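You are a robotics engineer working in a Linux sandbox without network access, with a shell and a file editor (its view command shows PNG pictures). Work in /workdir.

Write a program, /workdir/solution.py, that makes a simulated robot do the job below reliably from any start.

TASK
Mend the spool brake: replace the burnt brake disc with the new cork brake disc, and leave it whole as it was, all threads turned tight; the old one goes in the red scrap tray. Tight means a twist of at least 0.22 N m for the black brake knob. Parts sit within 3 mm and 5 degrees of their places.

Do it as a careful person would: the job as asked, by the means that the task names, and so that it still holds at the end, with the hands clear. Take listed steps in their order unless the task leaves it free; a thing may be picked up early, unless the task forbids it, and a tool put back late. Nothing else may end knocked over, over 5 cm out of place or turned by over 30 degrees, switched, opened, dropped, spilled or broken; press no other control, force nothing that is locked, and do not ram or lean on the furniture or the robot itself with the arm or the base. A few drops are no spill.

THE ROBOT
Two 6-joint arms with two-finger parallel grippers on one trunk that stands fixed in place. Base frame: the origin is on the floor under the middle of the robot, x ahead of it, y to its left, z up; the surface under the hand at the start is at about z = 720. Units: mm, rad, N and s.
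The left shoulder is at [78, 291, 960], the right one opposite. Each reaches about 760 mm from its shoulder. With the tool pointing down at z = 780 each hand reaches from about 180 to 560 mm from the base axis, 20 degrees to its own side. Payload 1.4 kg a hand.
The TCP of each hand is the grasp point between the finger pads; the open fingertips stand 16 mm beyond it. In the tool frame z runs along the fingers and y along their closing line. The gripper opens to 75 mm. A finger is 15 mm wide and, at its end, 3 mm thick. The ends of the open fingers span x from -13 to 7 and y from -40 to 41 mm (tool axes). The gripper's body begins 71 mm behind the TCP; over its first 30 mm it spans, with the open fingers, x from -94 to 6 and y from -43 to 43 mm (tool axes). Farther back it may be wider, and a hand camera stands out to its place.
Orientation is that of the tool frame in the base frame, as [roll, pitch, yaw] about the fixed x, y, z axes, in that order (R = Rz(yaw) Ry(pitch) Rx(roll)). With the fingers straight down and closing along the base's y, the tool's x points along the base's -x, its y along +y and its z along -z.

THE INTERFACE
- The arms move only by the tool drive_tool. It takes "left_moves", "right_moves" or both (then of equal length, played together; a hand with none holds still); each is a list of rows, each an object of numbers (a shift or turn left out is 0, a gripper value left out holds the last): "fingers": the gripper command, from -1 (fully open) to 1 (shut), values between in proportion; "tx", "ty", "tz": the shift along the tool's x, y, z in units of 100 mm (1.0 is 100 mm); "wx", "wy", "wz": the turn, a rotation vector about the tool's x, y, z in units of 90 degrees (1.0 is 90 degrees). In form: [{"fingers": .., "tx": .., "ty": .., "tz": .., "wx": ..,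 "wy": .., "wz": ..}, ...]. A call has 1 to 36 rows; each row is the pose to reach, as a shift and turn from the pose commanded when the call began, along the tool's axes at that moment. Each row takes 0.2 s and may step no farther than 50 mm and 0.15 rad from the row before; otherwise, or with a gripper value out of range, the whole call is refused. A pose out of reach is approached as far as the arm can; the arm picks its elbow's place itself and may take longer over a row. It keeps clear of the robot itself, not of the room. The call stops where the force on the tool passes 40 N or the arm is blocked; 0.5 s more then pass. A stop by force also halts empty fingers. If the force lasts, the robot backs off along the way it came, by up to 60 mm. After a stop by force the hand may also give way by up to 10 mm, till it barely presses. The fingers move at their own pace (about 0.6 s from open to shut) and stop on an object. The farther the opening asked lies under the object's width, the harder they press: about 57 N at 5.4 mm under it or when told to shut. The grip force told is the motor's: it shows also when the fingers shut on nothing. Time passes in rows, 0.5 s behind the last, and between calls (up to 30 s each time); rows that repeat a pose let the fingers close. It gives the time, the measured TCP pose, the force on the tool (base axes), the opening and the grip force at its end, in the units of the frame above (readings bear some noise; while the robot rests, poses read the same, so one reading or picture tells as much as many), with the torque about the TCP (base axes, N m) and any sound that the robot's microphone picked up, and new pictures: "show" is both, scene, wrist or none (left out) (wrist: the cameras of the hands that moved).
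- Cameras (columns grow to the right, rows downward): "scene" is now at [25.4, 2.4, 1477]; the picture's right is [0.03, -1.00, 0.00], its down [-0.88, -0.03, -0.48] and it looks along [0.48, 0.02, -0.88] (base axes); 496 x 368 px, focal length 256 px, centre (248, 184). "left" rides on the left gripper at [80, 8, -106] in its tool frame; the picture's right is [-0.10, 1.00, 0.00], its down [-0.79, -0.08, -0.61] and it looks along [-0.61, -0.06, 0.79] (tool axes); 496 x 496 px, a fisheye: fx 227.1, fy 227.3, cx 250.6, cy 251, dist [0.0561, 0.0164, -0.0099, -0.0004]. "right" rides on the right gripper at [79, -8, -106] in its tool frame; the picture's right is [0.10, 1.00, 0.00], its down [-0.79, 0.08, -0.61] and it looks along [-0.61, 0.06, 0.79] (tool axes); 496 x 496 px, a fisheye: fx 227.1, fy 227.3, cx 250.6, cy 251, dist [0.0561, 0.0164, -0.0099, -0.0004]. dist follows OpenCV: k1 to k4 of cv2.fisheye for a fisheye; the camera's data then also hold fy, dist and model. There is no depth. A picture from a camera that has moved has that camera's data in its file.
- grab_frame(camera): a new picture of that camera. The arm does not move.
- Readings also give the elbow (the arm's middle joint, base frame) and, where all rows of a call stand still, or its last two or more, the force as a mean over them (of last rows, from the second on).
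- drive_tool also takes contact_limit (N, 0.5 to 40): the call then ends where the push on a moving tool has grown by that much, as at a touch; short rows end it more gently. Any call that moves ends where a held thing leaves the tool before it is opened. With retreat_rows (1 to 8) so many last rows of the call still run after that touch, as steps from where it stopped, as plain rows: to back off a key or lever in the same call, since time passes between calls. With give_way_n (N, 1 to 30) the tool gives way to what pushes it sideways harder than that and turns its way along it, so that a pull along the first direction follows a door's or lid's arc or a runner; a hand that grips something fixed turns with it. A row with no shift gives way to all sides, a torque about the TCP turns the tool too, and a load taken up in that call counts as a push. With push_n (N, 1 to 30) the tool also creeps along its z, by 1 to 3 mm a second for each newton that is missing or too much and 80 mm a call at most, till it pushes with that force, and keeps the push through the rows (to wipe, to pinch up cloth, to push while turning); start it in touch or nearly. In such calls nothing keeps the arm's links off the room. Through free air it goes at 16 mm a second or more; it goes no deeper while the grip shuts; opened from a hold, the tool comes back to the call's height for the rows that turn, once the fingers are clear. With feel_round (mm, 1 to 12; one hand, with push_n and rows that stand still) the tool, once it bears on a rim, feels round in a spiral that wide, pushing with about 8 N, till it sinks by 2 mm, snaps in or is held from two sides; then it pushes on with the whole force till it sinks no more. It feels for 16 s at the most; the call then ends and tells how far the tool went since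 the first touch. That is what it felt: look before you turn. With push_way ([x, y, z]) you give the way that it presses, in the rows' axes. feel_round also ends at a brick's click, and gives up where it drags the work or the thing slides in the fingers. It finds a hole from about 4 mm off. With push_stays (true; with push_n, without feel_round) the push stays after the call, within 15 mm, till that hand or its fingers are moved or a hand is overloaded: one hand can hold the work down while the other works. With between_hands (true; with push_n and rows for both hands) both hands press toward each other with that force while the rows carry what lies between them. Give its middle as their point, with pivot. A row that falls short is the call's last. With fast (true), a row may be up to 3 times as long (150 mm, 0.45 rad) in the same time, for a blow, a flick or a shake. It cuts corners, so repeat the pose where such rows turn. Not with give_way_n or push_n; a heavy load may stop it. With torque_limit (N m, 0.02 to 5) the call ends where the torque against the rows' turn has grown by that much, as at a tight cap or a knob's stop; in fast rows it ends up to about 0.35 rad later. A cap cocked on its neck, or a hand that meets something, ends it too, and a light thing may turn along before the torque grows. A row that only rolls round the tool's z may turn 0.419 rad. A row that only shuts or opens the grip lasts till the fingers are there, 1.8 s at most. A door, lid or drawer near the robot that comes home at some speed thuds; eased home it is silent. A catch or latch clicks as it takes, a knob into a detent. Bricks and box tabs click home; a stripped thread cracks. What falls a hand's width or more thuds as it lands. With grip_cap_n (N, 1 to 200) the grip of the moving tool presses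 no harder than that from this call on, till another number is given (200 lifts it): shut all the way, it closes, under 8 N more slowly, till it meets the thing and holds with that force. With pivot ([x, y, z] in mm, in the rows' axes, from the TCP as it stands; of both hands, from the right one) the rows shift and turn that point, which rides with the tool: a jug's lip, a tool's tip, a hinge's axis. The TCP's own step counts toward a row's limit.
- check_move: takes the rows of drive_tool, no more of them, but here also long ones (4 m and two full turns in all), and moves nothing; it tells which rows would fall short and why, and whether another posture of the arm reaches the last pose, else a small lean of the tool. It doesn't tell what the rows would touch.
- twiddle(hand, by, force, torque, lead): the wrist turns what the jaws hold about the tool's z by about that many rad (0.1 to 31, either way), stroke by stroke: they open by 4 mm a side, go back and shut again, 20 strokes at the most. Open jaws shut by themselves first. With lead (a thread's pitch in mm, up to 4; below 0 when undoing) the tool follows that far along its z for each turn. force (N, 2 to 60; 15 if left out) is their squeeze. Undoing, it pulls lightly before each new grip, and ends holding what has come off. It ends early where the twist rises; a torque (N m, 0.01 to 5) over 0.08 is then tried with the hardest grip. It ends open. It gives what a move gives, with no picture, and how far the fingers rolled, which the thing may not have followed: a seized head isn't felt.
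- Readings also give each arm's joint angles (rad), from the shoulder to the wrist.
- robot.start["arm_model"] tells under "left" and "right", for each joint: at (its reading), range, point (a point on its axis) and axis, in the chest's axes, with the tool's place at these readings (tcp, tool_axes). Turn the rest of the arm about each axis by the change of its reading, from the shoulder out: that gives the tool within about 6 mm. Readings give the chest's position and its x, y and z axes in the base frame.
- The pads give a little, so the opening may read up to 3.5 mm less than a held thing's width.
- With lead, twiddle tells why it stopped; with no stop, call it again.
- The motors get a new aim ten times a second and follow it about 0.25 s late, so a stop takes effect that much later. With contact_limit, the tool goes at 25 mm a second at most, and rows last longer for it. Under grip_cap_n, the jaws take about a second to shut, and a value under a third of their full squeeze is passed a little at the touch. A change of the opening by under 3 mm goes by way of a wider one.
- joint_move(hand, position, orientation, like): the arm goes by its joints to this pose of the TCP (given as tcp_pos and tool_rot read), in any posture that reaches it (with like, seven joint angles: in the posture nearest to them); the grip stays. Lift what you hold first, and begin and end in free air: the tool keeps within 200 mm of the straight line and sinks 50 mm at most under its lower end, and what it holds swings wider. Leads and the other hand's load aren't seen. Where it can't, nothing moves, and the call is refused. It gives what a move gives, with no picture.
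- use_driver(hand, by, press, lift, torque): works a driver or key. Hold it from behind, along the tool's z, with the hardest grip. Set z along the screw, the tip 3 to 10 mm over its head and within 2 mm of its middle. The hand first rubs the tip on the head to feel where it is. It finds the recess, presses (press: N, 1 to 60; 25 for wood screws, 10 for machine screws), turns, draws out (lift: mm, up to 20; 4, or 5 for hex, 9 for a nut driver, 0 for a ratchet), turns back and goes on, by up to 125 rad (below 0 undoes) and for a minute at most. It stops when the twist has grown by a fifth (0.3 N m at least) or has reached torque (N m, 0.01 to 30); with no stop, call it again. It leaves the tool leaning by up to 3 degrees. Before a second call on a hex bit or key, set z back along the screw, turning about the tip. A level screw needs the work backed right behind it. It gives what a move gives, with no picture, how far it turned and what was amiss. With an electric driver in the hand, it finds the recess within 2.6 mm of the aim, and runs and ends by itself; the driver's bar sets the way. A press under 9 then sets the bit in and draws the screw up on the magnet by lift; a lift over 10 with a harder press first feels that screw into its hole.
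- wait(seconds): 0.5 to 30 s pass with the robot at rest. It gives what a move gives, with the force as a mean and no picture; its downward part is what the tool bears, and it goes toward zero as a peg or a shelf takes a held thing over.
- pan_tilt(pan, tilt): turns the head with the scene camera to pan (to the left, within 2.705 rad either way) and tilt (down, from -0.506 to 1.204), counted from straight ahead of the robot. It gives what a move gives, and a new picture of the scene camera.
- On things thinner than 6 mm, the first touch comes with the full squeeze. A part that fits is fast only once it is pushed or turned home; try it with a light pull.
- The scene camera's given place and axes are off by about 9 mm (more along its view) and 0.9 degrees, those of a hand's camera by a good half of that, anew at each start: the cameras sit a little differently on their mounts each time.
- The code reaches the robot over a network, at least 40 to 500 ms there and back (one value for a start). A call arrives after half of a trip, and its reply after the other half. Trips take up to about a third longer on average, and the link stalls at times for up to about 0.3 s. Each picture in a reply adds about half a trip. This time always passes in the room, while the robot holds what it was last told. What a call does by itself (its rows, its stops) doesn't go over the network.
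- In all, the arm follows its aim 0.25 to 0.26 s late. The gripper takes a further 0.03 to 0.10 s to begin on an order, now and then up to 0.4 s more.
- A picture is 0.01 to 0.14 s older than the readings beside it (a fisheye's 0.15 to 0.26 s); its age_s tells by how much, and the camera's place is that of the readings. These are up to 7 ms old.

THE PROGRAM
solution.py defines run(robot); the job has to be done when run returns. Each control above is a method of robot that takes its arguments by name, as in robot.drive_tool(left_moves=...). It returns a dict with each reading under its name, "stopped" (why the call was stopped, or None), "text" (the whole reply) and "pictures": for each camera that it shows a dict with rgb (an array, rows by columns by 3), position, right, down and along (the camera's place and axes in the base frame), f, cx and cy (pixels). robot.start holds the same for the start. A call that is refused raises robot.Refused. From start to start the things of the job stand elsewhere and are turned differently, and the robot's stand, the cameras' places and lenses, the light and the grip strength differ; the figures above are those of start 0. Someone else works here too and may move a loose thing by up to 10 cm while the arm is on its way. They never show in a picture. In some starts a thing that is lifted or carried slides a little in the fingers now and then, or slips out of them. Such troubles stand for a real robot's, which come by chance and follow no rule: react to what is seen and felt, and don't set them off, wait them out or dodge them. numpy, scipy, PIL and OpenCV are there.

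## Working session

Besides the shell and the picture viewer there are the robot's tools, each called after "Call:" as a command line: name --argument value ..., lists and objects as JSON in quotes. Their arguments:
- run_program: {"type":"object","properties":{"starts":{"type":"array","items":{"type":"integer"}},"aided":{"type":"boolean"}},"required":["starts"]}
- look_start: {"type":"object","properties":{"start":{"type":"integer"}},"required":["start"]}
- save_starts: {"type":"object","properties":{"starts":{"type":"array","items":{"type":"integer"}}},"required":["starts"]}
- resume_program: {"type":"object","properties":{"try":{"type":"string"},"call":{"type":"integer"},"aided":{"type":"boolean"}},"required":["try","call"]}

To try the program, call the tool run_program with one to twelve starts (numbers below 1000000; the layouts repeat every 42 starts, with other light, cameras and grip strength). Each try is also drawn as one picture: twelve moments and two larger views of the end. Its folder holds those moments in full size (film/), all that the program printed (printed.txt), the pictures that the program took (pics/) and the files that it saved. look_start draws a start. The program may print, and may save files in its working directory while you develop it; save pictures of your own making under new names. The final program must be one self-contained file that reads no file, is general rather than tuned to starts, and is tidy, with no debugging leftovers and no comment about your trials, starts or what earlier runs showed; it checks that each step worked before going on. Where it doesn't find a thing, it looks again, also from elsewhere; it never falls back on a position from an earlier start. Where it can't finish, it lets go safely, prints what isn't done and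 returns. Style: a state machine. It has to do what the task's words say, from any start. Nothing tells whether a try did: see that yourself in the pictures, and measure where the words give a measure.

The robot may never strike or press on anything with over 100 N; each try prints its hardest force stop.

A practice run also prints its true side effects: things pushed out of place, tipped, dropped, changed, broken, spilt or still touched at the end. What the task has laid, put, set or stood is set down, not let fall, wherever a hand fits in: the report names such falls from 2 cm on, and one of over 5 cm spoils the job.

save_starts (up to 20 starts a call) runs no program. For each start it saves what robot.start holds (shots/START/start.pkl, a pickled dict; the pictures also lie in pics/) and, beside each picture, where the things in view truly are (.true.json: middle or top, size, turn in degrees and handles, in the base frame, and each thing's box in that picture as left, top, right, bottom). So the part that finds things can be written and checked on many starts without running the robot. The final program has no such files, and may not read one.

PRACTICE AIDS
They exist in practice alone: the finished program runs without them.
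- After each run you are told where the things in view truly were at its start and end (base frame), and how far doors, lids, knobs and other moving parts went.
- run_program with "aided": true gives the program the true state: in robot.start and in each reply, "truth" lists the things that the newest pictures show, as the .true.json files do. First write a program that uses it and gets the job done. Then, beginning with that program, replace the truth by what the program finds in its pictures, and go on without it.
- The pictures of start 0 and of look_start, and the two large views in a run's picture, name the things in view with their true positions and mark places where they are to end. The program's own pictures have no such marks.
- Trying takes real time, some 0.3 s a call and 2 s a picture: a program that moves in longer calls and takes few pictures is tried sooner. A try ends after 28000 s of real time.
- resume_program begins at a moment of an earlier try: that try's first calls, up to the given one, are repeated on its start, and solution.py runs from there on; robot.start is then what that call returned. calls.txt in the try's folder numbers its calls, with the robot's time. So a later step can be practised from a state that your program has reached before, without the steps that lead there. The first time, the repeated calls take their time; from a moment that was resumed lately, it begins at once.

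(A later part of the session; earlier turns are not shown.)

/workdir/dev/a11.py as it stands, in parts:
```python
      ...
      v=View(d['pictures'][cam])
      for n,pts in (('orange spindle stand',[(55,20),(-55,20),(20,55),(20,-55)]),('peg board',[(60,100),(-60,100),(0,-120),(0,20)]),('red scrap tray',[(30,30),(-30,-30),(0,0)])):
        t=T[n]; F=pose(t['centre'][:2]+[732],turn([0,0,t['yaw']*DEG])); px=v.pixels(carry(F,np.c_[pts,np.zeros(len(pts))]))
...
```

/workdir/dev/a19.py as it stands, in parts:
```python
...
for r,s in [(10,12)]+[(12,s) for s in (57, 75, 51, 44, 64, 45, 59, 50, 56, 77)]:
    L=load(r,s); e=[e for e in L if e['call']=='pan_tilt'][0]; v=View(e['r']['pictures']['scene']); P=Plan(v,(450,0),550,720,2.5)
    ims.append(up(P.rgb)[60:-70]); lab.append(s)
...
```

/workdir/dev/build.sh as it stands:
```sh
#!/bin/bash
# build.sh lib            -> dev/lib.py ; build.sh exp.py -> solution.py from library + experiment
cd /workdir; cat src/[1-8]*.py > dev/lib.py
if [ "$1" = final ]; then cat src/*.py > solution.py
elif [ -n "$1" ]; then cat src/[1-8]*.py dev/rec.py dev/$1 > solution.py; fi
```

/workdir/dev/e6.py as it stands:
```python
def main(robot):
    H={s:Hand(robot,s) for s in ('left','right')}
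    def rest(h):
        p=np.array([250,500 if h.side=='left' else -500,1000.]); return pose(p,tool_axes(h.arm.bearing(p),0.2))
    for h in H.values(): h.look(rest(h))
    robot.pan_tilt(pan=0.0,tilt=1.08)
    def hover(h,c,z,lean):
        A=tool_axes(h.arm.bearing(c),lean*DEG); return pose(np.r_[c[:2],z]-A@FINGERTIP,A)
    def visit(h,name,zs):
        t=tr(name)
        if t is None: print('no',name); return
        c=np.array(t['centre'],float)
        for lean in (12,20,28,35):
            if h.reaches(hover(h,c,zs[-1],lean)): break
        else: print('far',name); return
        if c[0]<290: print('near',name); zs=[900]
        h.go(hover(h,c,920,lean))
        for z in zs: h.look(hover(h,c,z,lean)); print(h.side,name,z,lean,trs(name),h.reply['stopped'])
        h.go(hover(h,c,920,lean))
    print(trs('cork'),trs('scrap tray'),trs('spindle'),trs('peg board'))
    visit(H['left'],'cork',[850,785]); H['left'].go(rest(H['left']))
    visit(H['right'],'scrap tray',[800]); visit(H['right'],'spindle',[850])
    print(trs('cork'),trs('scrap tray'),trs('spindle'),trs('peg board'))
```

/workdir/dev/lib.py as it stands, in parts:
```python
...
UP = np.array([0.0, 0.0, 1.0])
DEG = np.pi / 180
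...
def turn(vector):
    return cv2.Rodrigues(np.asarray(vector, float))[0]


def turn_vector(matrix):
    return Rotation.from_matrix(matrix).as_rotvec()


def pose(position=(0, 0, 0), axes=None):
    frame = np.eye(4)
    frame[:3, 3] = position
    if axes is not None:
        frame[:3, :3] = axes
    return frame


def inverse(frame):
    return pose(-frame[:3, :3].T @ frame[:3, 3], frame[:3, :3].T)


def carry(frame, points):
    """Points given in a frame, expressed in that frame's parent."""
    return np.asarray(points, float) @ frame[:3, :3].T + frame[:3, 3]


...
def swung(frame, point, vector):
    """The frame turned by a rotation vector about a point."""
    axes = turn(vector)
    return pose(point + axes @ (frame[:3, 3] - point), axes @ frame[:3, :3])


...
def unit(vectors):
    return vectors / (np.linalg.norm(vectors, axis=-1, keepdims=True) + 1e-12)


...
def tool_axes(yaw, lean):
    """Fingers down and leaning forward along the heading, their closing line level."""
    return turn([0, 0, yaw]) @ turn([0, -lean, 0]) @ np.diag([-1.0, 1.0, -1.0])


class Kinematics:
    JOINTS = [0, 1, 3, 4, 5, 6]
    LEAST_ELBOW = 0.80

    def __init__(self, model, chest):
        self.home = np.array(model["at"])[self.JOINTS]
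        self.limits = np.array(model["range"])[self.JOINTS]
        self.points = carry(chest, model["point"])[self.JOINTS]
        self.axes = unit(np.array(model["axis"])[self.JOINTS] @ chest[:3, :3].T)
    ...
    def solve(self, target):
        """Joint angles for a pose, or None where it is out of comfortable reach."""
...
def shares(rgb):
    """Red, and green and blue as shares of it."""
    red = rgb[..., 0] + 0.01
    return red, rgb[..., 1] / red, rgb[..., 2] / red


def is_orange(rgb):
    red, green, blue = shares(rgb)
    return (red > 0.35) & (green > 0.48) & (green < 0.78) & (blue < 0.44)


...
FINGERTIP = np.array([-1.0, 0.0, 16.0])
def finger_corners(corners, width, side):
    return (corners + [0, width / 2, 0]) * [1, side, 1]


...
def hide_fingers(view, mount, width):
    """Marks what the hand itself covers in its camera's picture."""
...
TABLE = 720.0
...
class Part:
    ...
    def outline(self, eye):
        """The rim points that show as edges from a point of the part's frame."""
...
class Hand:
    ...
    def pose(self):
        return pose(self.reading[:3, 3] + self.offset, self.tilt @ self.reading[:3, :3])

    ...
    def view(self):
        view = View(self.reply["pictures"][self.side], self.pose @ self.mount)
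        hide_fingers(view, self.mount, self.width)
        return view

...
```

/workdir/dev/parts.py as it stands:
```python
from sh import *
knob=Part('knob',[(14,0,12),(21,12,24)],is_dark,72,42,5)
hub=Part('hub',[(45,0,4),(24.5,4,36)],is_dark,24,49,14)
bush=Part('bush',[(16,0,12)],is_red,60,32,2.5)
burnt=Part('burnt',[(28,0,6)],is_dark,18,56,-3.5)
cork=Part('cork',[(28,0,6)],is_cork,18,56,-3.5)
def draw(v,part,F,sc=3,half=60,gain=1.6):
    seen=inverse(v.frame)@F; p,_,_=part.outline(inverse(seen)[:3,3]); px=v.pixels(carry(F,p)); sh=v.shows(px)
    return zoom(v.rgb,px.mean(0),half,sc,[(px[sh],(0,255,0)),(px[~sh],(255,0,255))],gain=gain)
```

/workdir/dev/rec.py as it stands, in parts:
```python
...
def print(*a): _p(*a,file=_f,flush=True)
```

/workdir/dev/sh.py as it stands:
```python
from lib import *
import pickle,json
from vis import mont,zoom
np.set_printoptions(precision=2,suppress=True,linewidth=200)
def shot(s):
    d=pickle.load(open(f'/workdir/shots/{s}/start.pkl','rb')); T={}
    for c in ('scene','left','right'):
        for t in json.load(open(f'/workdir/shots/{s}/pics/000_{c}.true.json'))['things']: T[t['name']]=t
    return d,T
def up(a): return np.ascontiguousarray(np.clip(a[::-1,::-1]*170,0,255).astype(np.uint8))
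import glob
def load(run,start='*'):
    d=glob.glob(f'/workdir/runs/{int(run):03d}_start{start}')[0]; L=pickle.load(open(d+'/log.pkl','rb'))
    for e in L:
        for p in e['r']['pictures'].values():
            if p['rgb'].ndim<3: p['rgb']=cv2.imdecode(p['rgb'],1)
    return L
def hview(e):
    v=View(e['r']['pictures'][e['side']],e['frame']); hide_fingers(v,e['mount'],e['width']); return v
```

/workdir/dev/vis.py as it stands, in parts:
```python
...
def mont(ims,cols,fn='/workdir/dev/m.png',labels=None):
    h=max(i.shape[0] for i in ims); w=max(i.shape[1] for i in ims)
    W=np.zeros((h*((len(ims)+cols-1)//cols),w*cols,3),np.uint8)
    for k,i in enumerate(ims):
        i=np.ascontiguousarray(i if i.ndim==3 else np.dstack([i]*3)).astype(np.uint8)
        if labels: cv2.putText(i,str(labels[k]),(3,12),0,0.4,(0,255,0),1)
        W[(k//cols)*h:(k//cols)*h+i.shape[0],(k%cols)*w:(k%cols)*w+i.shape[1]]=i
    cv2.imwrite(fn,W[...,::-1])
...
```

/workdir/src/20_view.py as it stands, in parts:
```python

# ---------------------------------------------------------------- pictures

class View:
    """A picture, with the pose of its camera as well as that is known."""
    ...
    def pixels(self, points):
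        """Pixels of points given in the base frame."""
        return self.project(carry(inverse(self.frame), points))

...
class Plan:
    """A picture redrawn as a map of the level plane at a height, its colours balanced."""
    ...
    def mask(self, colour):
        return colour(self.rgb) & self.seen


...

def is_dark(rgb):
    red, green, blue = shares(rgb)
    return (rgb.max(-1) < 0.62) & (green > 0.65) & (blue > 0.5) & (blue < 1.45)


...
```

View /workdir/dev/m.png

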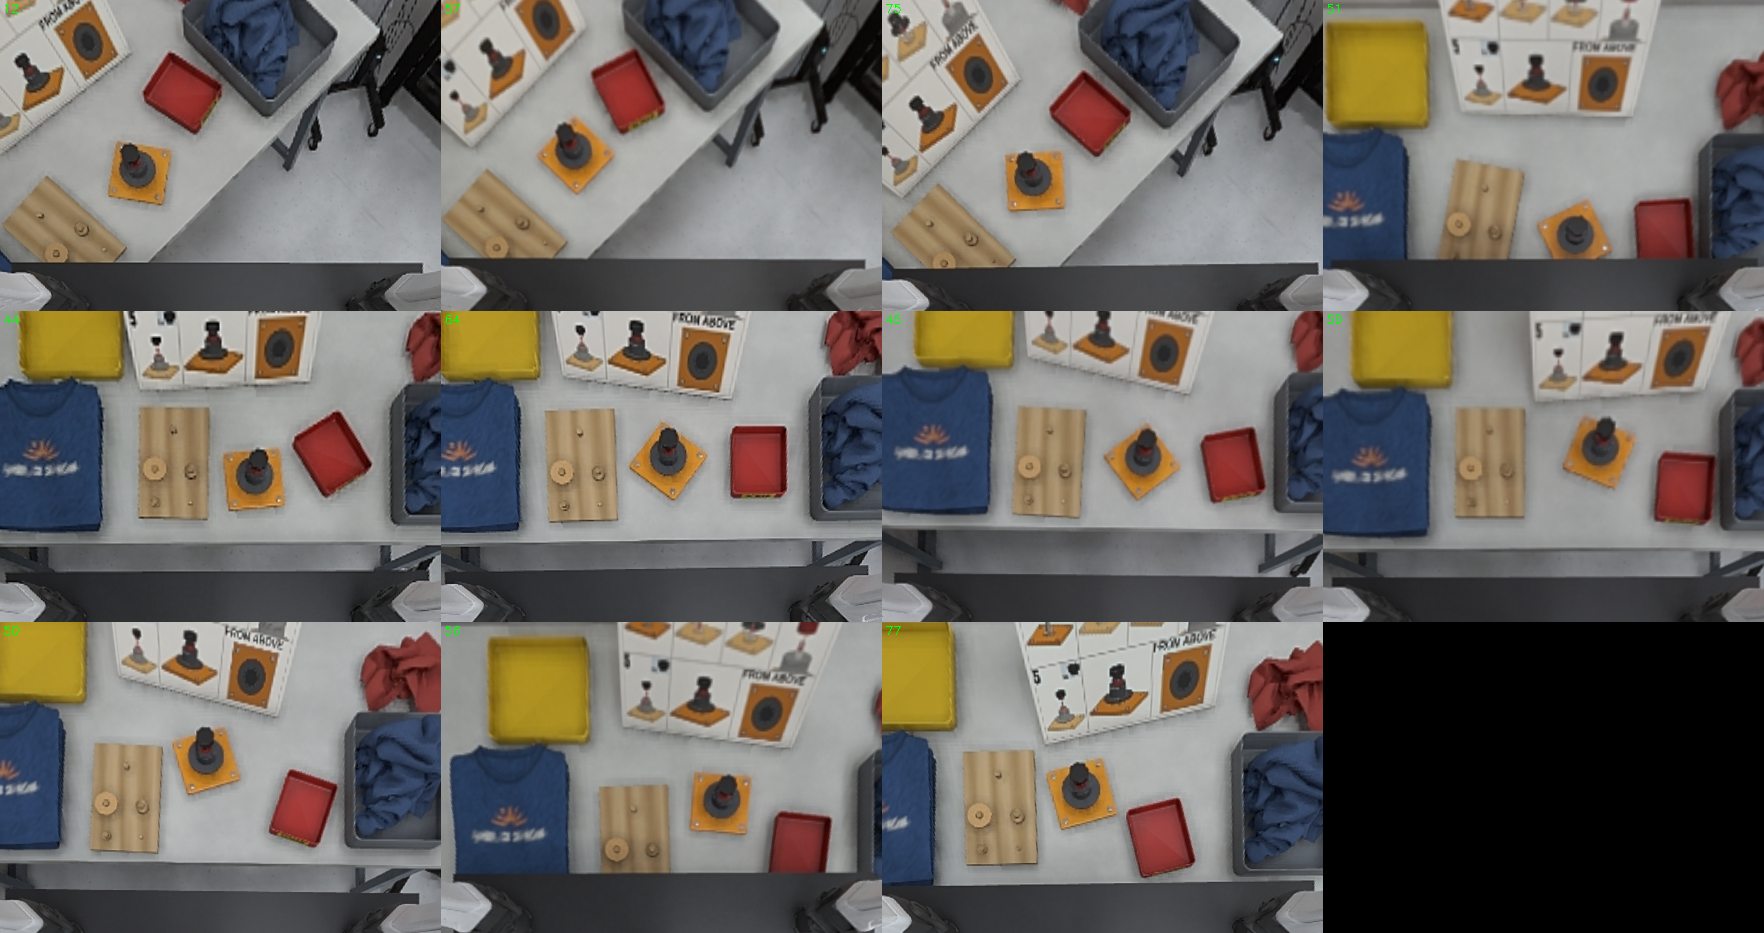

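```bash
cd /workdir; cat > src/45_table.py <<'E'


# ---------------------------------------------------------------- the table and what is on it

PLATFORM_FRONT, PLATFORM_SIDE, PLATFORM_TOP = 165.0, 440.0, 850.0


class Slab:
    """A flat, rectangular thing of one colour: the stand's plate, the tray or the peg board."""

    def __init__(self, name, half, face, height, colour, hollow=0.0):
        self.name, self.half, self.colour = name, np.array(half), colour
        self.face = face        # height of the surface on which a part would lie
        self.height = height
        self.hollow = hollow    # radius within which other things cover it
        self.frame = None

    def beyond(self, points, frame=None):
        """How far points lie outside its outline."""
        local = carry(inverse(self.frame if frame is None else frame), points)
        return (np.abs(local[..., :2]) - self.half).max(-1)

    def find(self, view, middle, half):
        """Its likeliest pose within a square, or None."""
        cell, span = 4.0, np.linalg.norm(self.half) + 16
        plan = Plan(view, middle, half + span, TABLE + max(self.face, self.height / 3), cell)
        votes = np.float32(2 * plan.mask(self.colour) - plan.seen.astype(int))
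        votes[ndimage.binary_dilation(plan.mask(is_dark), iterations=1) & (votes < 0)] *= 0.3
        steps = cell * np.arange(-int(span / cell), int(span / cell) + 1)
        offsets = np.stack(np.meshgrid(steps, steps, [0], indexing="ij"), -1)[:, :, 0]
        clear = np.linalg.norm(offsets, axis=-1) >= self.hollow
        best, found = 0.3, None
        for yaw in np.arange(0, 180, 4) * DEG:
            beyond = self.beyond(offsets, pose(axes=turn(yaw * UP)))
            inner, outer = (beyond < 0) & (beyond > -25) & clear, (beyond >= 0) & (beyond < 16)
            hits = cv2.filter2D(votes, -1, np.float32(inner / inner.sum()), borderType=0)
            spill = cv2.filter2D(votes.clip(0), -1, np.float32(outer / outer.sum()), borderType=0)
            score = hits - spill
            if score.max() > best:
                best = score.max()
                x, y, _ = plan.points.reshape(-1, 3)[score.argmax()]
                found = pose([x, y, TABLE], turn(yaw * UP))
        self.score = best
        return found


def hide_platform(view):
    corners = np.array([[x, y, PLATFORM_TOP] for x in (0, PLATFORM_FRONT + 8)
                        for y in (-PLATFORM_SIDE, PLATFORM_SIDE)])
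    cv2.fillConvexPoly(view.hidden, cv2.convexHull(np.int32(view.pixels(corners))), 1)


def bare_table(plan, stand):
    """The even, pale surface that joins on to the stand."""
    shade = np.log(ndimage.gaussian_filter(plan.rgb, (1, 1, 0)) + 0.05)
    slope = np.abs(np.gradient(shade, plan.cell, axis=(0, 1)))
    even = np.hypot(*slope).max(-1) < 0.005
    regions, _ = ndimage.label(ndimage.binary_opening(even & plan.mask(is_pale), iterations=2))
    joined = np.unique(regions[(stand.beyond(plan.points) < 45) & (regions > 0)])
    bare = np.isin(regions, joined)
    return ndimage.binary_dilation(bare, plan.mask(is_pale) is None and None, 2, plan.mask(is_pale))
E
python3 - <<'E'
s=open('/workdir/src/45_table.py').read()
s=s.replace('ndimage.binary_dilation(bare, plan.mask(is_pale) is None and None, 2, plan.mask(is_pale))','ndimage.binary_dilation(bare, iterations=2, mask=plan.mask(is_pale))')
open('/workdir/src/45_table.py','w').write(s)
s=open('/workdir/src/20_view.py').read()
s=s.replace('''def is_dark(rgb):''','''def is_pale(rgb):
    return (rgb.min(-1) > 0.55) & (rgb.min(-1) > 0.85 * rgb.max(-1))


def is_dark(rgb):''')
open('/workdir/src/20_view.py','w').write(s)
E
dev/build.sh; cd dev; cat >> parts.py <<'E'
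stand=Slab('stand',(70,70),12,12,is_orange,50)
tray=Slab('tray',(65,80),4,30,is_red)
board=Slab('board',(85,135),12,30,is_wood)
def truth(L):
    T={}
    for e in L:
        for t in e['r'].get('truth') or []: T.setdefault(t['name'],t)
    return T
E
cat > a20.py <<'E'
from parts import *
import time
ims=[];lab=[]
for r,s in [(10,12)]+[(12,s) for s in (57, 75, 51, 44, 64, 45, 59, 50, 56, 77)]:
    L=load(r,s); e=[e for e in L if e['call']=='pan_tilt'][0]; v=View(e['r']['pictures']['scene']); hide_platform(v); T=shot(s%42)[1]
    t0=time.time(); out=[]
    for o,n in ((stand,'orange spindle stand'),(tray,'red scrap tray'),(board,'peg board')):
        o.frame=o.find(v,(450,0),450); t=T[n]
        out.append((np.round(o.frame[:2,3]-t['centre'][:2]).tolist(),round((turn_vector(o.frame[:3,:3])[2]/DEG-t['yaw']+45)%90-45),round(float(o.score),2)) if o.frame is not None else None)
    print(s,out,round(time.time()-t0,2))
    P=Plan(v,(450,0),550,720,4.0); b=bare_table(P,stand); d=ndimage.distance_transform_edt(b)*4
    im=P.rgb.copy(); im[b]*=[0.6,1.1,0.6]; im[d>50]=[0,0,1.2]; im[d>58]=[1.4,0,1.4]
    ims.append(cv2.resize(up(im)[38:-44],None,fx=1.6,fy=1.6)); lab.append(s)
mont(ims,4,labels=lab)
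E
python3 a20.py
```

```text
12 [([-6.0, 0.0], -3, 0.32), ([-2.0, 7.0], 1, 0.83), ([-5.0, -6.0], -2, 0.58)] 4.24
57 [([9.0, 4.0], 0, 0.42), ([14.0, 8.0], -2, 0.83), ([6.0, 3.0], -2, 0.64)] 4.03
75 [([-14.0, 0.0], 0, 0.47), ([5.0, 4.0], 3, 0.81), ([-14.0, -6.0], 1, 0.58)] 4.47
51 [([7.0, -1.0], -1, 0.33), ([17.0, -10.0], -1, 0.65), ([8.0, -2.0], 1, 0.69)] 3.75
44 [([7.0, 9.0], 3, 0.48), ([16.0, 7.0], -2, 0.81), ([6.0, 7.0], -1, 0.87)] 4.1
64 [([12.0, 15.0], 0, 0.53), ([29.0, 10.0], -1, 0.83), ([7.0, 12.0], 1, 0.89)] 3.67
45 [([-11.0, 1.0], -2, 0.3), ([-6.0, -0.0], -1, 0.84), ([-11.0, -7.0], 1, 0.78)] 3.66
59 [([-7.0, -3.0], 2, 0.36), ([1.0, -10.0], 3, 0.83), ([-11.0, -5.0], -2, 0.84)] 4.2
50 [([-21.0, 11.0], 1, 0.33), ([-17.0, 15.0], 0, 0.73), ([-20.0, 6.0], 0, 0.77)] 3.81
56 [([28.0, -3.0], 1, 0.48), ([34.0, -8.0], -3, 0.62), ([23.0, -3.0], 1, 0.61)] 3.92
77 [([9.0, 19.0], 1, 0.58), ([14.0, 9.0], 1, 0.71), ([4.0, 23.0], 1, 0.8)] 3.36
```

View /workdir/dev/m.png

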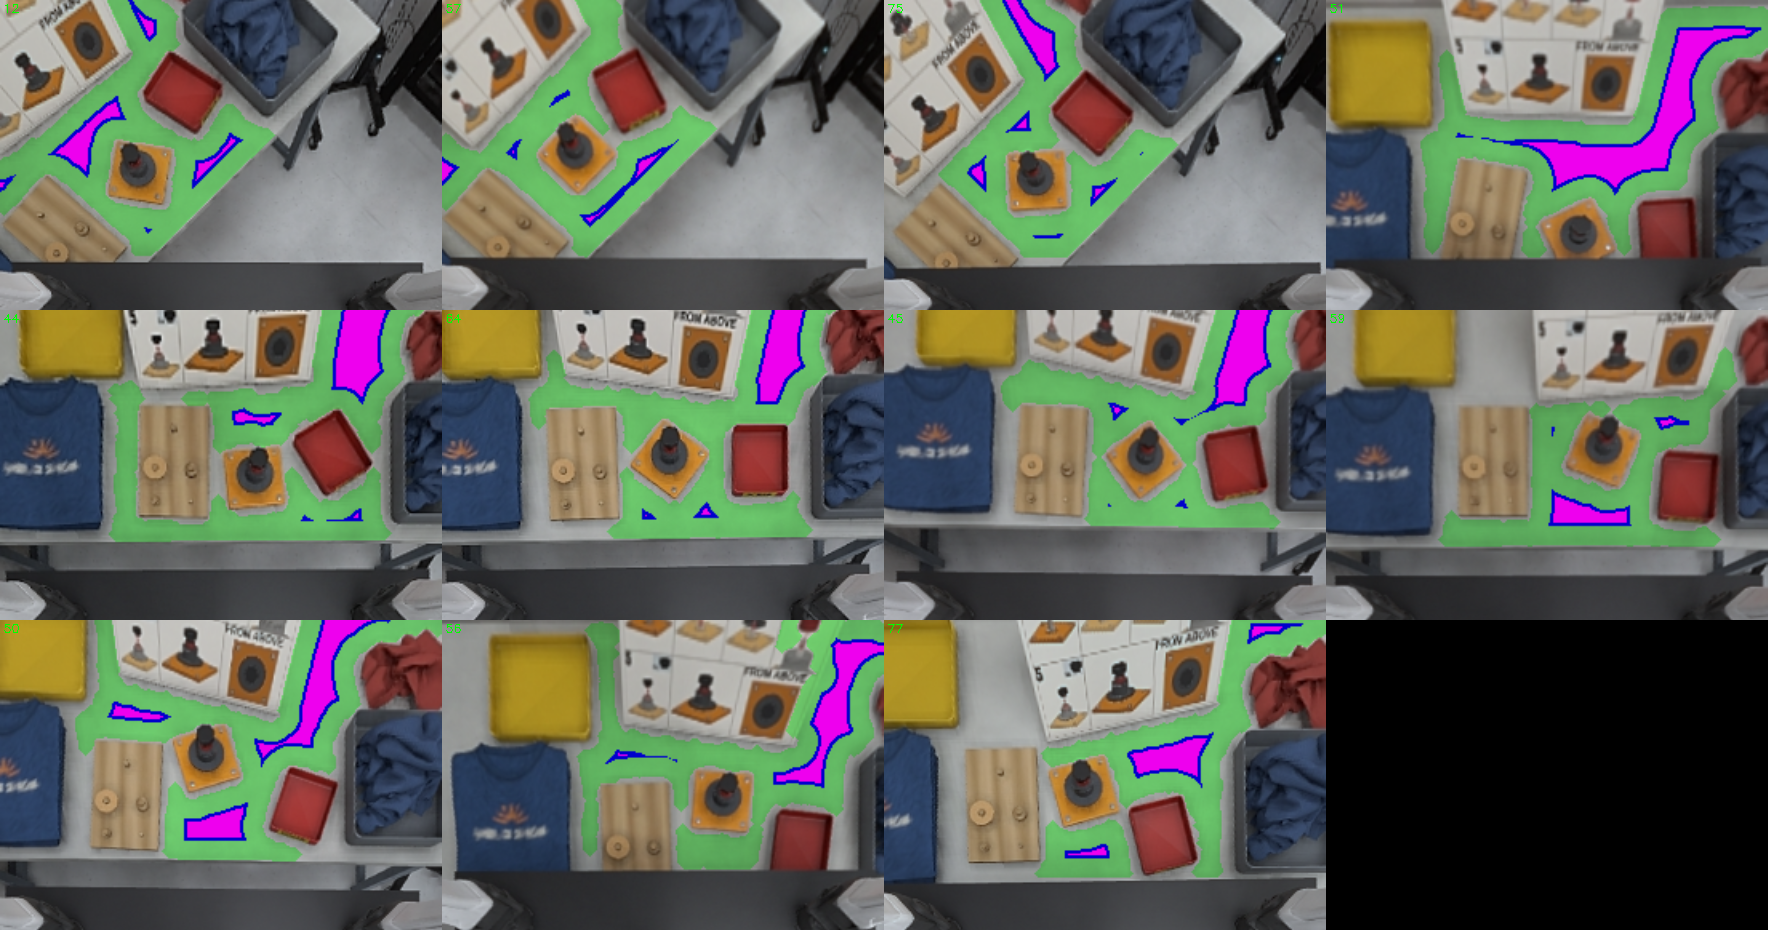

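```bash
cd /workdir/dev; cat > a21.py <<'E'
from parts import *
ims=[];lab=[];st={k:[] for k in ('stand','tray','board','yel')}
for s in range(42):
    d,T=shot(s)
    for cam in ('scene','left','right'):
        v=View(d['pictures'][cam])
        if cam!='scene':
            R=pose(d[cam+'_tcp_pos'],Rotation.from_euler('xyz',d[cam+'_tool_rot']).as_matrix()); hide_fingers(v,inverse(R)@v.frame,75)
        P=Plan(v,T['orange spindle stand']['centre'],90,732,3.0); r,g,b=shares(P.rgb); m=(b<0.5)&(g>0.45)&(r>0.5)&P.seen
        if m.sum()>300: st['stand'].append(np.r_[np.median(r[m]),np.percentile(g[m],[10,50,90]),np.percentile(b[m],[10,50,90])])
        if cam=='scene': ims.append(cv2.resize(np.hstack([up(P.rgb),up(P.mask(is_orange)[...,None]*np.ones(3))]),None,fx=1.6,fy=1.6)); lab.append(s)
a=np.array(st['stand']); print(len(a)); print(a.min(0),np.median(a,0),a.max(0),sep='\n')
mont(ims,8,labels=lab)
E
python3 a21.py
```

```text
126
[0.89 0.61 0.63 0.68 0.15 0.2  0.32]
[1.07 0.63 0.66 0.71 0.2  0.25 0.39]
[1.19 0.67 0.74 0.78 0.29 0.37 0.47]
```

View /workdir/dev/m.png

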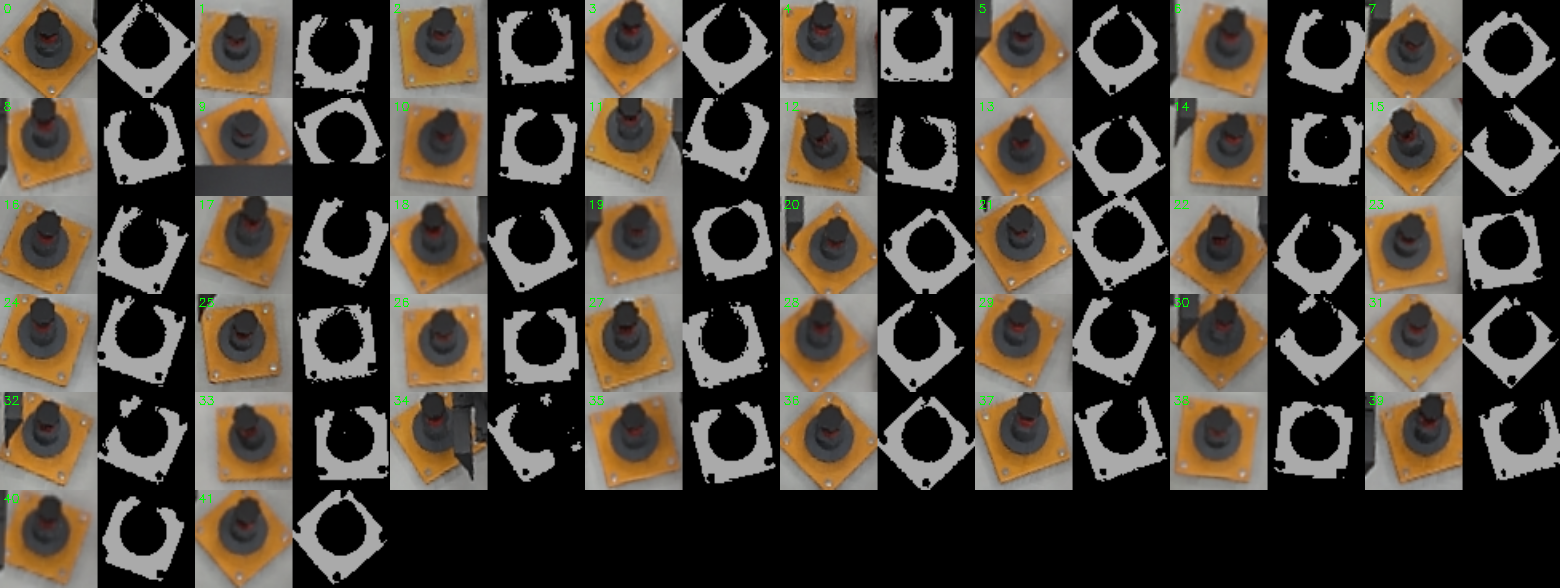

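```bash
cd /workdir; python3 - <<'E'
s=open('src/45_table.py').read()
a=s.index('    def find(self'); b=s.index('def hide_platform')
s=s[:a]+'''    def find(self, view, middle, half):
        """Its likeliest pose within a square, or None."""
        cell, span = 4.0, np.linalg.norm(self.half) + 16
        plan = Plan(view, middle, half + span, TABLE + max(self.face, self.height / 2), cell)
        coloured = np.float32(plan.mask(self.colour))
        votes = coloured - plan.mask(is_pale)
        steps = cell * np.arange(-int(span / cell), int(span / cell) + 1)
        offsets = np.stack(np.meshgrid(steps, steps, [0], indexing="ij"), -1)[:, :, 0]
        clear = np.linalg.norm(offsets, axis=-1) >= self.hollow
        best, found = 0.35, None
        for yaw in np.arange(0, 90 if self.half[0] == self.half[1] else 180, 5) * DEG:
            beyond = self.beyond(offsets, pose(axes=turn(yaw * UP)))
            inner, outer = (beyond < 0) & (beyond > -25) & clear, (beyond >= 0) & (beyond < 16)
            score = (cv2.filter2D(votes, -1, np.float32(inner / inner.sum()), borderType=0)
                     - cv2.filter2D(coloured, -1, np.float32(outer / outer.sum()), borderType=0))
            if score.max() > best:
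                best = score.max()
                x, y, _ = plan.points.reshape(-1, 3)[score.argmax()]
                found = pose([x, y, TABLE], turn(yaw * UP))
        self.score = best
        return found


'''+s[b:]
open('src/45_table.py','w').write(s)
s=open('src/20_view.py').read()
s=s.replace('(red > 0.35) & (green > 0.48) & (green < 0.78) & (blue < 0.44)','(red > 0.5) & (green > 0.52) & (green < 0.8) & (blue < 0.47)')
open('src/20_view.py','w').write(s)
E
dev/build.sh; cd dev; sed -i 's/best, found = 0.35/best, found = 0.05/' lib.py; cat > a22.py <<'E'
from parts import *
def second(o,v,F):
    P=carry(F,np.array([[x,y,z] for x in (-1,1) for y in (-1,1) for z in (0,0.3)])*np.r_[o.half+10,100]); h=v.hidden.copy()
    cv2.fillConvexPoly(v.hidden,cv2.convexHull(np.int32(v.pixels(P))),1); G=o.find(v,(450,0),450); v.hidden=h; return round(float(o.score),2)
for r,s in [(10,12)]+[(12,s) for s in (57, 75, 51, 44, 64, 45, 59, 50, 56, 77)]:
    L=load(r,s); e=[e for e in L if e['call']=='pan_tilt'][0]; v=View(e['r']['pictures']['scene']); hide_platform(v); T=shot(s%42)[1]; out=[]
    for o,n in ((stand,'orange spindle stand'),(tray,'red scrap tray'),(board,'peg board')):
        F=o.find(v,(450,0),450); t=T[n]
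        out.append((np.round(F[:2,3]-t['centre'][:2]).tolist(),round(float(o.score),2),second(o,v,F)))
    w=[]
    for e in L:
        if 'side' in e and r==12:
            v=hview(e); 
            for o,n in ((stand,'orange spindle stand'),(tray,'red scrap tray')):
                c=np.array(T[n]['centre'])
                if np.linalg.norm(e['frame'][:2,3]-c[:2])<200:
                    F=o.find(v,c,130); w.append((o.name,np.round(F[:2,3]-c[:2]).tolist(),round(float(o.score),2)))
    print(s,out,w)
E
python3 a22.py; ./build.sh
```

```text
12 [([-6.0, 0.0], 0.65, 0.2), ([-6.0, 7.0], 0.87, 0.49), ([-5.0, -6.0], 0.55, 0.05)] []
57 [([5.0, 4.0], 0.73, 0.18), ([10.0, 8.0], 0.88, 0.52), ([6.0, -1.0], 0.64, 0.05)] []
75 [([-10.0, 0.0], 0.72, 0.23), ([-3.0, 4.0], 0.85, 0.56), ([-14.0, -6.0], 0.56, 0.05)] [('tray', [3.0, -21.0], 0.58), ('stand', [7.0, -9.0], 0.59)]
51 [([7.0, -1.0], 0.59, 0.36), ([21.0, -6.0], 0.75, 0.57), ([8.0, -2.0], 0.71, 0.15)] [('tray', [19.0, -29.0], 0.76), ('tray', [27.0, 7.0], 0.7), ('stand', [-1.0, 35.0], 0.62), ('tray', [3.0, 31.0], 0.44)]
44 [([3.0, 9.0], 0.74, 0.42), ([12.0, 11.0], 0.81, 0.38), ([6.0, 7.0], 0.92, 0.07)] [('tray', [7.0, -1.0], 0.72), ('stand', [-1.0, -1.0], 0.67), ('tray', [-1.0, -1.0], 0.55)]
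64 [([12.0, 15.0], 0.73, 0.27), ([25.0, 14.0], 0.85, 0.58), ([7.0, 12.0], 0.85, 0.07)] [('tray', [11.0, 7.0], 0.61), ('stand', [11.0, 15.0], 0.66), ('tray', [31.0, 15.0], 0.44)]
45 [([-11.0, 1.0], 0.63, 0.34), ([-10.0, -0.0], 0.87, 0.42), ([-11.0, -7.0], 0.81, 0.17)] [('tray', [3.0, -1.0], 0.62), ('stand', [3.0, 3.0], 0.71), ('tray', [39.0, -1.0], 0.46)]
59 [([-11.0, -3.0], 0.68, 0.43), ([1.0, -10.0], 0.87, 0.39), ([-15.0, -5.0], 0.95, 0.21)] [('tray', [-5.0, 7.0], 0.78), ('stand', [-13.0, -1.0], 0.64), ('tray', [3.0, -17.0], 0.12)]Traceback (most recent call last):
  File "/workdir/dev/a22.py", line 17, in <module>
    F=o.find(v,c,130); w.append((o.name,np.round(F[:2,3]-c[:2]).tolist(),round(float(o.score),2)))
                                                 ~^^^^^^
TypeError: 'NoneType' object is not subscriptable
```

```bash
cd /workdir; python3 - <<'E'
s=open('src/10_geometry.py').read()
s=s[:s.index('class Kinematics')]+'''def angle_about(axis, a, b):
    """The turn about an axis that takes one direction toward another."""
    return np.arctan2(axis @ np.cross(a, b), a @ b - (a @ axis) * (b @ axis))


def levelled(frame, height):
    """The frame stood upright at a height."""
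    return pose(np.r_[frame[:2, 3], height], turn(np.arctan2(frame[1, 0], frame[0, 0]) * UP))


def slant(frame):
    return np.arccos(min(frame[2, 2], 1.0))


class Kinematics:
    """An arm of a swivel, three parallel hinges and two wrist joints whose axes meet."""

    JOINTS = [0, 1, 3, 4, 5, 6]
    LEAST_ELBOW = 0.8

    def __init__(self, model, chest):
        self.home = np.array(model["at"])[self.JOINTS]
        self.limits = np.array(model["range"])[self.JOINTS] + [0.06, -0.06]
        self.limits[2, 0] = self.LEAST_ELBOW
        self.points = carry(chest, model["point"])[self.JOINTS]
        self.axes = unit(np.array(model["axis"])[self.JOINTS] @ chest[:3, :3].T)
        axes = Rotation.from_matrix(np.array(model["tool_axes"]).T).as_matrix()
        self.tool = chest @ pose(model["tcp"], axes)
        roll = self.axes[5]
        self.wrist = self.points[5] + roll * (roll @ (self.points[4] - self.points[5]))

    def reaches(self, target):
        """Whether all joints stay well within their ranges at this pose."""
        swivel, hinge, _, _, sway, roll = self.axes
        base, shoulder, elbow, knuckle = self.points[:4]
        motion = target @ inverse(self.tool)
        around = angle_about(swivel, self.wrist - base, carry(motion, self.wrist) - base)
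        motion = swung(motion, base, -around * swivel)
        pitch = angle_about(hinge, roll, motion[:3, :3] @ roll)
        span = carry(motion, self.wrist) - turn(pitch * hinge) @ (self.wrist - knuckle) - shoulder
        upper, lower = elbow - shoulder, knuckle - elbow
        cosine = ((span @ span - upper @ upper - lower @ lower)
                  / (2 * np.linalg.norm(upper) * np.linalg.norm(lower)))
        if abs(cosine) >= 1:
            return False
        bend = np.arccos(cosine) - angle_about(hinge, upper, lower)
        lift = angle_about(hinge, upper + turn(bend * hinge) @ lower, span)
        rest = turn(-pitch * hinge) @ motion[:3, :3]
        aside = angle_about(sway, roll, rest @ roll)
        twist = angle_about(roll, sway, turn(-aside * sway) @ rest @ sway)
        angles = self.home + [around, lift, bend, pitch - lift - bend, aside, twist]
        self.angles = angles
        return bool(np.all((angles > self.limits[:, 0]) & (angles < self.limits[:, 1])))

    def bearing(self, point):
        return np.arctan2(point[1] - self.points[0, 1], point[0] - self.points[0, 0])
'''
open('src/10_geometry.py','w').write(s)
E
cp dev/lib.py dev/oldlib.py; dev/build.sh; cd dev; cat > a23.py <<'E'
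from parts import *
import oldlib,time
L=load(11); st=L[0]['r']; chest=pose(st['chest position'])
rng=np.random.default_rng(0)
for side in ('left','right'):
    K=Kinematics(st['arm_model'][side],chest); O=oldlib.Kinematics(st['arm_model'][side],chest); e=[]; dis=0;t=0
    for i in range(150):
        p=np.r_[rng.uniform(200,600),rng.uniform(-400,400),rng.uniform(740,900)]; T=pose(p,tool_axes(K.bearing(p)+rng.uniform(-1.4,1.4),rng.uniform(-.4,.6)))
        a=O.solve(T); t0=time.time(); r=K.reaches(T); t+=time.time()-t0; dis+=(a is not None)!=r
        if a is not None: e.append(np.abs(a-K.angles).max())
    print(side,len(e),max(e),dis,t/150)
out=pickle.load(open('/workdir/runs/011_start12/probe.pkl','rb'))
def hand_points(opening):
    finger=np.array([[7,1,18.5],[-7,1,17],[6,8,-10],[-25,6,-10],[6,17,-32],[-48,10,-30],[6,26,-55],[-70,12,-58.]])
    body=[[x,y,-71] for x in (-94,-44,6) for y in (-60,-20,20,60)]
    cam=[[x,y,z] for x in (58,102) for y in (-30,0,30) for z in (-86,-126)]+[[35,0,-95]]
    return np.vstack([finger_corners(finger,opening,s) for s in (-1,1)]+[body,cam])
H=hand_points(64)
for front,top in ((172,860),(178,868),(178,880)):
  print(front,top)
  for zl in (739,775):
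    for lean in (-20,-10,0,10,20,30):
        row=''
        for z,l,yaw,x,why,t in out:
            if z==zl and l==lean and yaw<=110:
                A=tool_axes(yaw*DEG,lean*DEG); P=(H-FINGERTIP)@A.T; low=P[:,2]+zl<top
                row+='%4d%1s'%(front-P[low,0].min()-x,why) if x<290 else '    -'
        print(zl,'%3d'%lean,row)
for r in (10,):
  for e in load(r):
    t=e['r']['text']; print(e['call'],e['r'].get('stopped'),[l[:200] for l in t.split('\n') if 'reach' in l or 'short' in l])
E
python3 a23.py; grep -rh "out of reach" ../runs/*/printed.txt ../runs/*/out.txt | head -3 | cut -c1-400
```

```text
left 79 0.00013312295543710384 0 0.0005747524897257487
right 80 0.00021510294868493096 0 0.0005248022079467773
172 860
739 -20   10   14   26   35   39   30   14   10   10   30 
739 -10   14   46   73   89   93   73   46   14   10   26 
739   0   17   51   78   96   80   82   51   17   10   22 
739  10   18   53   80    8    8   12   17   18   10   16 
739  20   19   58   78     -    -    -  18   19   10   10 
739  30   24   63   87     -    -    -  15   16   10   -3 
775 -20   10   11   13   15   15   13   11   10   10   30 
775 -10   10   10   10   11   11   10   10   10   10   26 
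775   0   10   10    9    6   10   13   10   10    8   -1 
775  10   18   53   80  100   88   80   53   18   10   -5 
775  20   15   49   79   20   20   27   37   15   10   -8 
775  30   24   63   95     -    -    -  19   16   10   -4 
178 868
739 -20   16   20   32   41   45   36   20   16   16   36 
739 -10   20   52   79   95   99   79   52   20   16   32 
739   0   23   57   84  102   86   88   57   23   16   28 
739  10   27   64   92   21   21   24   28   27   16   22 
739  20   25   64   84     -    -    -  24   25   16   16 
739  30   30   69   93     -    -    -  21   22   16   17 
775 -20   16   17   19   21   21   19   17   16   16   36 
775 -10   17   16   16   17   17   16   16   17   16   32 
775   0   18   18   16   13   17   20   18   18   16   28 
775  10   24   59   86  106   94   86   59   24   16    0 
775  20   21   55   85   26   26   33   43   21   16   -2 
775  30   30   69  101     -    -    -  25   22   16    1 
178 880
739 -20   17   46   68   82   86   72   46   17   16   36 
739 -10   20   52   79   95   99   79   52   20   16   32 
739   0   23   57   84  102   86   88   57   23   16   28 
739  10   27   64   92   21   21   24   28   27   16   22 
739  20   25   64   84     -    -    -  24   25   16   16 
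739  30   30   69   93     -    -    -  21   22   16   17 
775 -20   16   17   19   21   21   19   17   16   16   36 
775 -10   17   16   16   17   17   16   16   17   16   32 
775   0   23   57   84  102  106   88   57   23   16   28 
775  10   24   59   86  106   94   86   59   24   16   22 
775  20   25   64   96   40   40   44   52   25   16    8 
775  30   30   69  101     -    -    -  25   22   16   10 
start None []
drive_tool None []
drive_tool None []
pan_tilt None []
drive_tool None []
check_move None ['every row is in reach']
check_move None ["left hand would fall short: row 1 (row 1: the arm would meet the robot's body; short by 18.0 mm and 0.017 rad; no clear posture reaches the last pose from here)"]
check_move None ['every row is in reach']
check_move None ['every row is in reach']
check_move None ["left hand would fall short: row 1 (row 1: the arm would meet the robot's body; short by 8.0 mm and 0.0 rad; no clear posture reaches the last pose from here)"]
check_move None ['every row is in reach']
check_move None ["left hand would fall short: row 1 (row 1: the arm would meet the robot's body; short by 25.0 mm and 0.017 rad; no clear posture reaches the last pose from here; it does with the tool turned by [0.0, 0"]
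check_move None ['every row is in reach']
check_move None ["left hand would fall short: row 1 (row 1: the arm would meet the robot's body; short by 21.0 mm and 0.017 rad; no clear posture reaches the last pose from here; it does with the tool turned by [-0.192"]
check_move None ["left hand would fall short: row 1 (row 1: the arm would meet the robot's body; short by 4.0 mm and 0.0 rad; no clear posture reaches the last pose from here; it does with the tool turned by [-0.192, 0"]
check_move None ['every row is in reach']
check_move None ['every row is in reach']
check_move None ["left hand would fall short: row 1 (row 1: the arm would meet the robot's body; short by 81.0 mm and 0.052 rad; no clear posture reaches the last pose from here; it does with the tool turned by [0.0, 0"]
check_move None ['every row is in reach']
check_move None ["left hand would fall short: row 1 (row 1: the arm would meet the robot's body; short by 55.0 mm and 0.035 rad; no clear posture reaches the last pose from here; it does with the tool turned by [-0.192"]
check_move None ["left hand would fall short: row 1 (row 1: the arm would meet the robot's body; short by 23.0 mm and 0.017 rad; no clear posture reaches the last pose from here; it does with the tool turned by [-0.192"]
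check_move None ['every row is in reach']
check_move None ["left hand would fall short: row 1 (row 1: the arm would meet the robot's body; short by 11.0 mm and 0.0 rad; no clear posture reaches the last pose from here; it does with the tool turned by [-0.192, "]
check_move None ["left hand would fall short: row 1 (row 1: the arm would meet the robot's body; short by 114.0 mm and 0.07 rad; no clear posture reaches the last pose from here; it does with the tool turned by [-0.262"]
check_move None ['every row is in reach']
check_move None ["left hand would fall short: row 1 (row 1: the arm would meet the robot's body; short by 68.0 mm and 0.035 rad; no clear posture reaches the last pose from here; it does with the tool turned by [-0.262"]
check_move None ['every row is in reach']
check_move None ["left hand would fall short: row 1 (row 1: the arm would meet the robot's body; short by 47.0 mm and 0.035 rad; no clear posture reaches the last pose from here; it does with the tool turned by [-0.262"]
check_move None ["left hand would fall short: row 1 (row 1: the arm would meet the robot's body; short by 36.0 mm and 0.017 rad; another posture of the arm reaches the last pose)"]
check_move None ['every row is in reach']
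check_move None ["left hand would fall short: row 1 (row 1: the arm would meet the robot's body; short by 17.0 mm and 0.017 rad; no clear posture reaches the last pose from here)"]
check_move None ['every row is in reach']
check_move None ['every row is in reach']
check_move None ["left hand would fall short: row 1 (row 1: the arm would meet the robot's body; short by 8.0 mm and 0.0 rad; no clear posture reaches the last pose from here)"]
check_move None ['every row is in reach']
check_move None ['every row is in reach']
check_move None ["left hand would fall short: row 1 (row 1: the arm would meet the robot's body; short by 15.0 mm and 0.017 rad; no clear posture reaches the last pose from here)"]
check_move None ['every row is in reach']
check_move None ['every row is in reach']
check_move None ["left hand would fall short: row 1 (row 1: the arm would meet the robot's body; short by 7.0 mm and 0.0 rad; no clear posture reaches the last pose from here; it does with the tool turned by [0.0, -0.5"]
check_move None ['every row is in reach']
check_move None ['every row is in reach']
check_move None ["left hand would fall short: row 1 (row 1: the arm would meet the robot's body; short by 57.0 mm and 0.314 rad; no clear posture reaches the last pose from here; it does with the tool turned by [0.0, 0"]
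check_move None ["left hand would fall short: row 1 (row 1: the arm would meet the robot's body; short by 26.0 mm and 0.157 rad; no clear posture reaches the last pose from here; it does with the tool turned by [0.0, 0"]
check_move None ["left hand would fall short: row 1 (row 1: the arm would meet the robot's body; short by 8.0 mm and 0.052 rad; no clear posture reaches the last pose from here; it does with the tool turned by [0.0, 0."]
check_move None ['every row is in reach']
check_move None ["left hand would fall short: row 1 (row 1: the arm would meet the robot's body; short by 4.0 mm and 0.017 rad; no clear posture reaches the last pose from here; it does with the tool turned by [0.0, 0."]
check_move None ["left hand would fall short: row 1 (row 1: the arm would meet the robot's body; short by 17.0 mm and 0.105 rad; no clear posture reaches the last pose from here; it does with the tool turned by [0.0, 0"]
check_move None ['every row is in reach']
check_move None ['every row is in reach']
check_move None ['every row is in reach']
check_move None ["left hand would fall short: row 1 (row 1: the arm would meet the robot's body; short by 9.0 mm and 0.052 rad; no clear posture reaches the last pose from here; it does with the tool turned by [0.0, 0."]
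check_move None ['every row is in reach']
check_move None ["left hand would fall short: row 1 (row 1: the arm would meet the robot's body; short by 25.0 mm and 0.14 rad; no clear posture reaches the last pose from here; it does with the tool turned by [0.0, 0."]
check_move None ['every row is in reach']
check_move None ['every row is in reach']
check_move None ['every row is in reach']
check_move None ["left hand would fall short: row 1 (row 1: the arm would meet the robot's body; short by 11.0 mm and 0.052 rad; no clear posture reaches the last pose from here; it does with the tool turned by [0.0, 0"]
check_move None ["left hand would fall short: row 1 (row 1: the arm would meet the robot's body; short by 3.0 mm and 0.017 rad; no clear posture reaches the last pose from here; it does with the tool turned by [0.0, 0."]
check_move None ['every row is in reach']
check_move None ["left hand would fall short: row 1 (row 1: the arm would meet the robot's body; short by 18.0 mm and 0.017 rad; no clear posture reaches the last pose from here)"]
check_move None ['every row is in reach']
check_move None ['every row is in reach']
check_move None ["left hand would fall short: row 1 (row 1: the arm would meet the robot's body; short by 8.0 mm and 0.0 rad; no clear posture reaches the last pose from here)"]
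check_move None ['every row is in reach']
check_move None ['every row is in reach']
check_move None ["left hand would fall short: row 1 (row 1: the arm would meet the robot's body; short by 19.0 mm and 0.017 rad; no clear posture reaches the last pose from here)"]
check_move None ['every row is in reach']
check_move None ['every row is in reach']
check_move None ["left hand would fall short: row 1 (row 1: the arm would meet the robot's body; short by 7.0 mm and 0.0 rad; no clear posture reaches the last pose from here)"]
check_move None ['every row is in reach']
check_move None ['every row is in reach']
check_move None ["left hand would fall short: row 1 (row 1: the arm would meet the robot's body; short by 23.0 mm and 0.017 rad; another posture of the arm reaches the last pose)"]
check_move None ['every row is in reach']
check_move None ['every row is in reach']
check_move None ["left hand would fall short: row 1 (row 1: the arm would meet the robot's body; short by 13.0 mm and 0.0 rad; another posture of the arm reaches the last pose)"]
check_move None ['every row is in reach']
check_move None ['every row is in reach']
check_move None ['every row is in reach']
check_move None ['every row is in reach']
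check_move None ['every row is in reach']
check_move None ["left hand would fall short: row 1 (row 1: the arm would meet the robot's body; short by 101.0 mm and 0.052 rad; another posture of the arm reaches the last pose)"]
check_move None ['every row is in reach']
check_move None ["left hand would fall short: row 1 (row 1: the arm would meet the robot's body; short by 17.0 mm and 0.105 rad; no clear posture reaches the last pose from here; it does with the tool turned by [-0.192"]
check_move None ['every row is in reach']
check_move None ['every row is in reach']
check_move None ['every row is in reach']
check_move None ["left hand would fall short: row 1 (row 1: the arm would meet the robot's body; short by 8.0 mm and 0.052 rad; no clear posture reaches the last pose from here; it does with the tool turned by [-0.192,"]
check_move None ['every row is in reach']
check_move None ["left hand would fall short: row 1 (row 1: the arm would meet the robot's body; short by 24.0 mm and 0.122 rad; no clear posture reaches the last pose from here; it does with the tool turned by [0.0, 0"]
check_move None ['every row is in reach']
check_move None ['every row is in reach']
check_move None ['every row is in reach']
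check_move None ["left hand would fall short: row 1 (row 1: the arm would meet the robot's body; short by 10.0 mm and 0.052 rad; no clear posture reaches the last pose from here; it does with the tool turned by [-0.192"]
check_move None ["left hand would fall short: row 1 (row 1: the arm would meet the robot's body; short by 3.0 mm and 0.017 rad; no clear posture reaches the last pose from here; it does with the tool turned by [-0.192,"]
```

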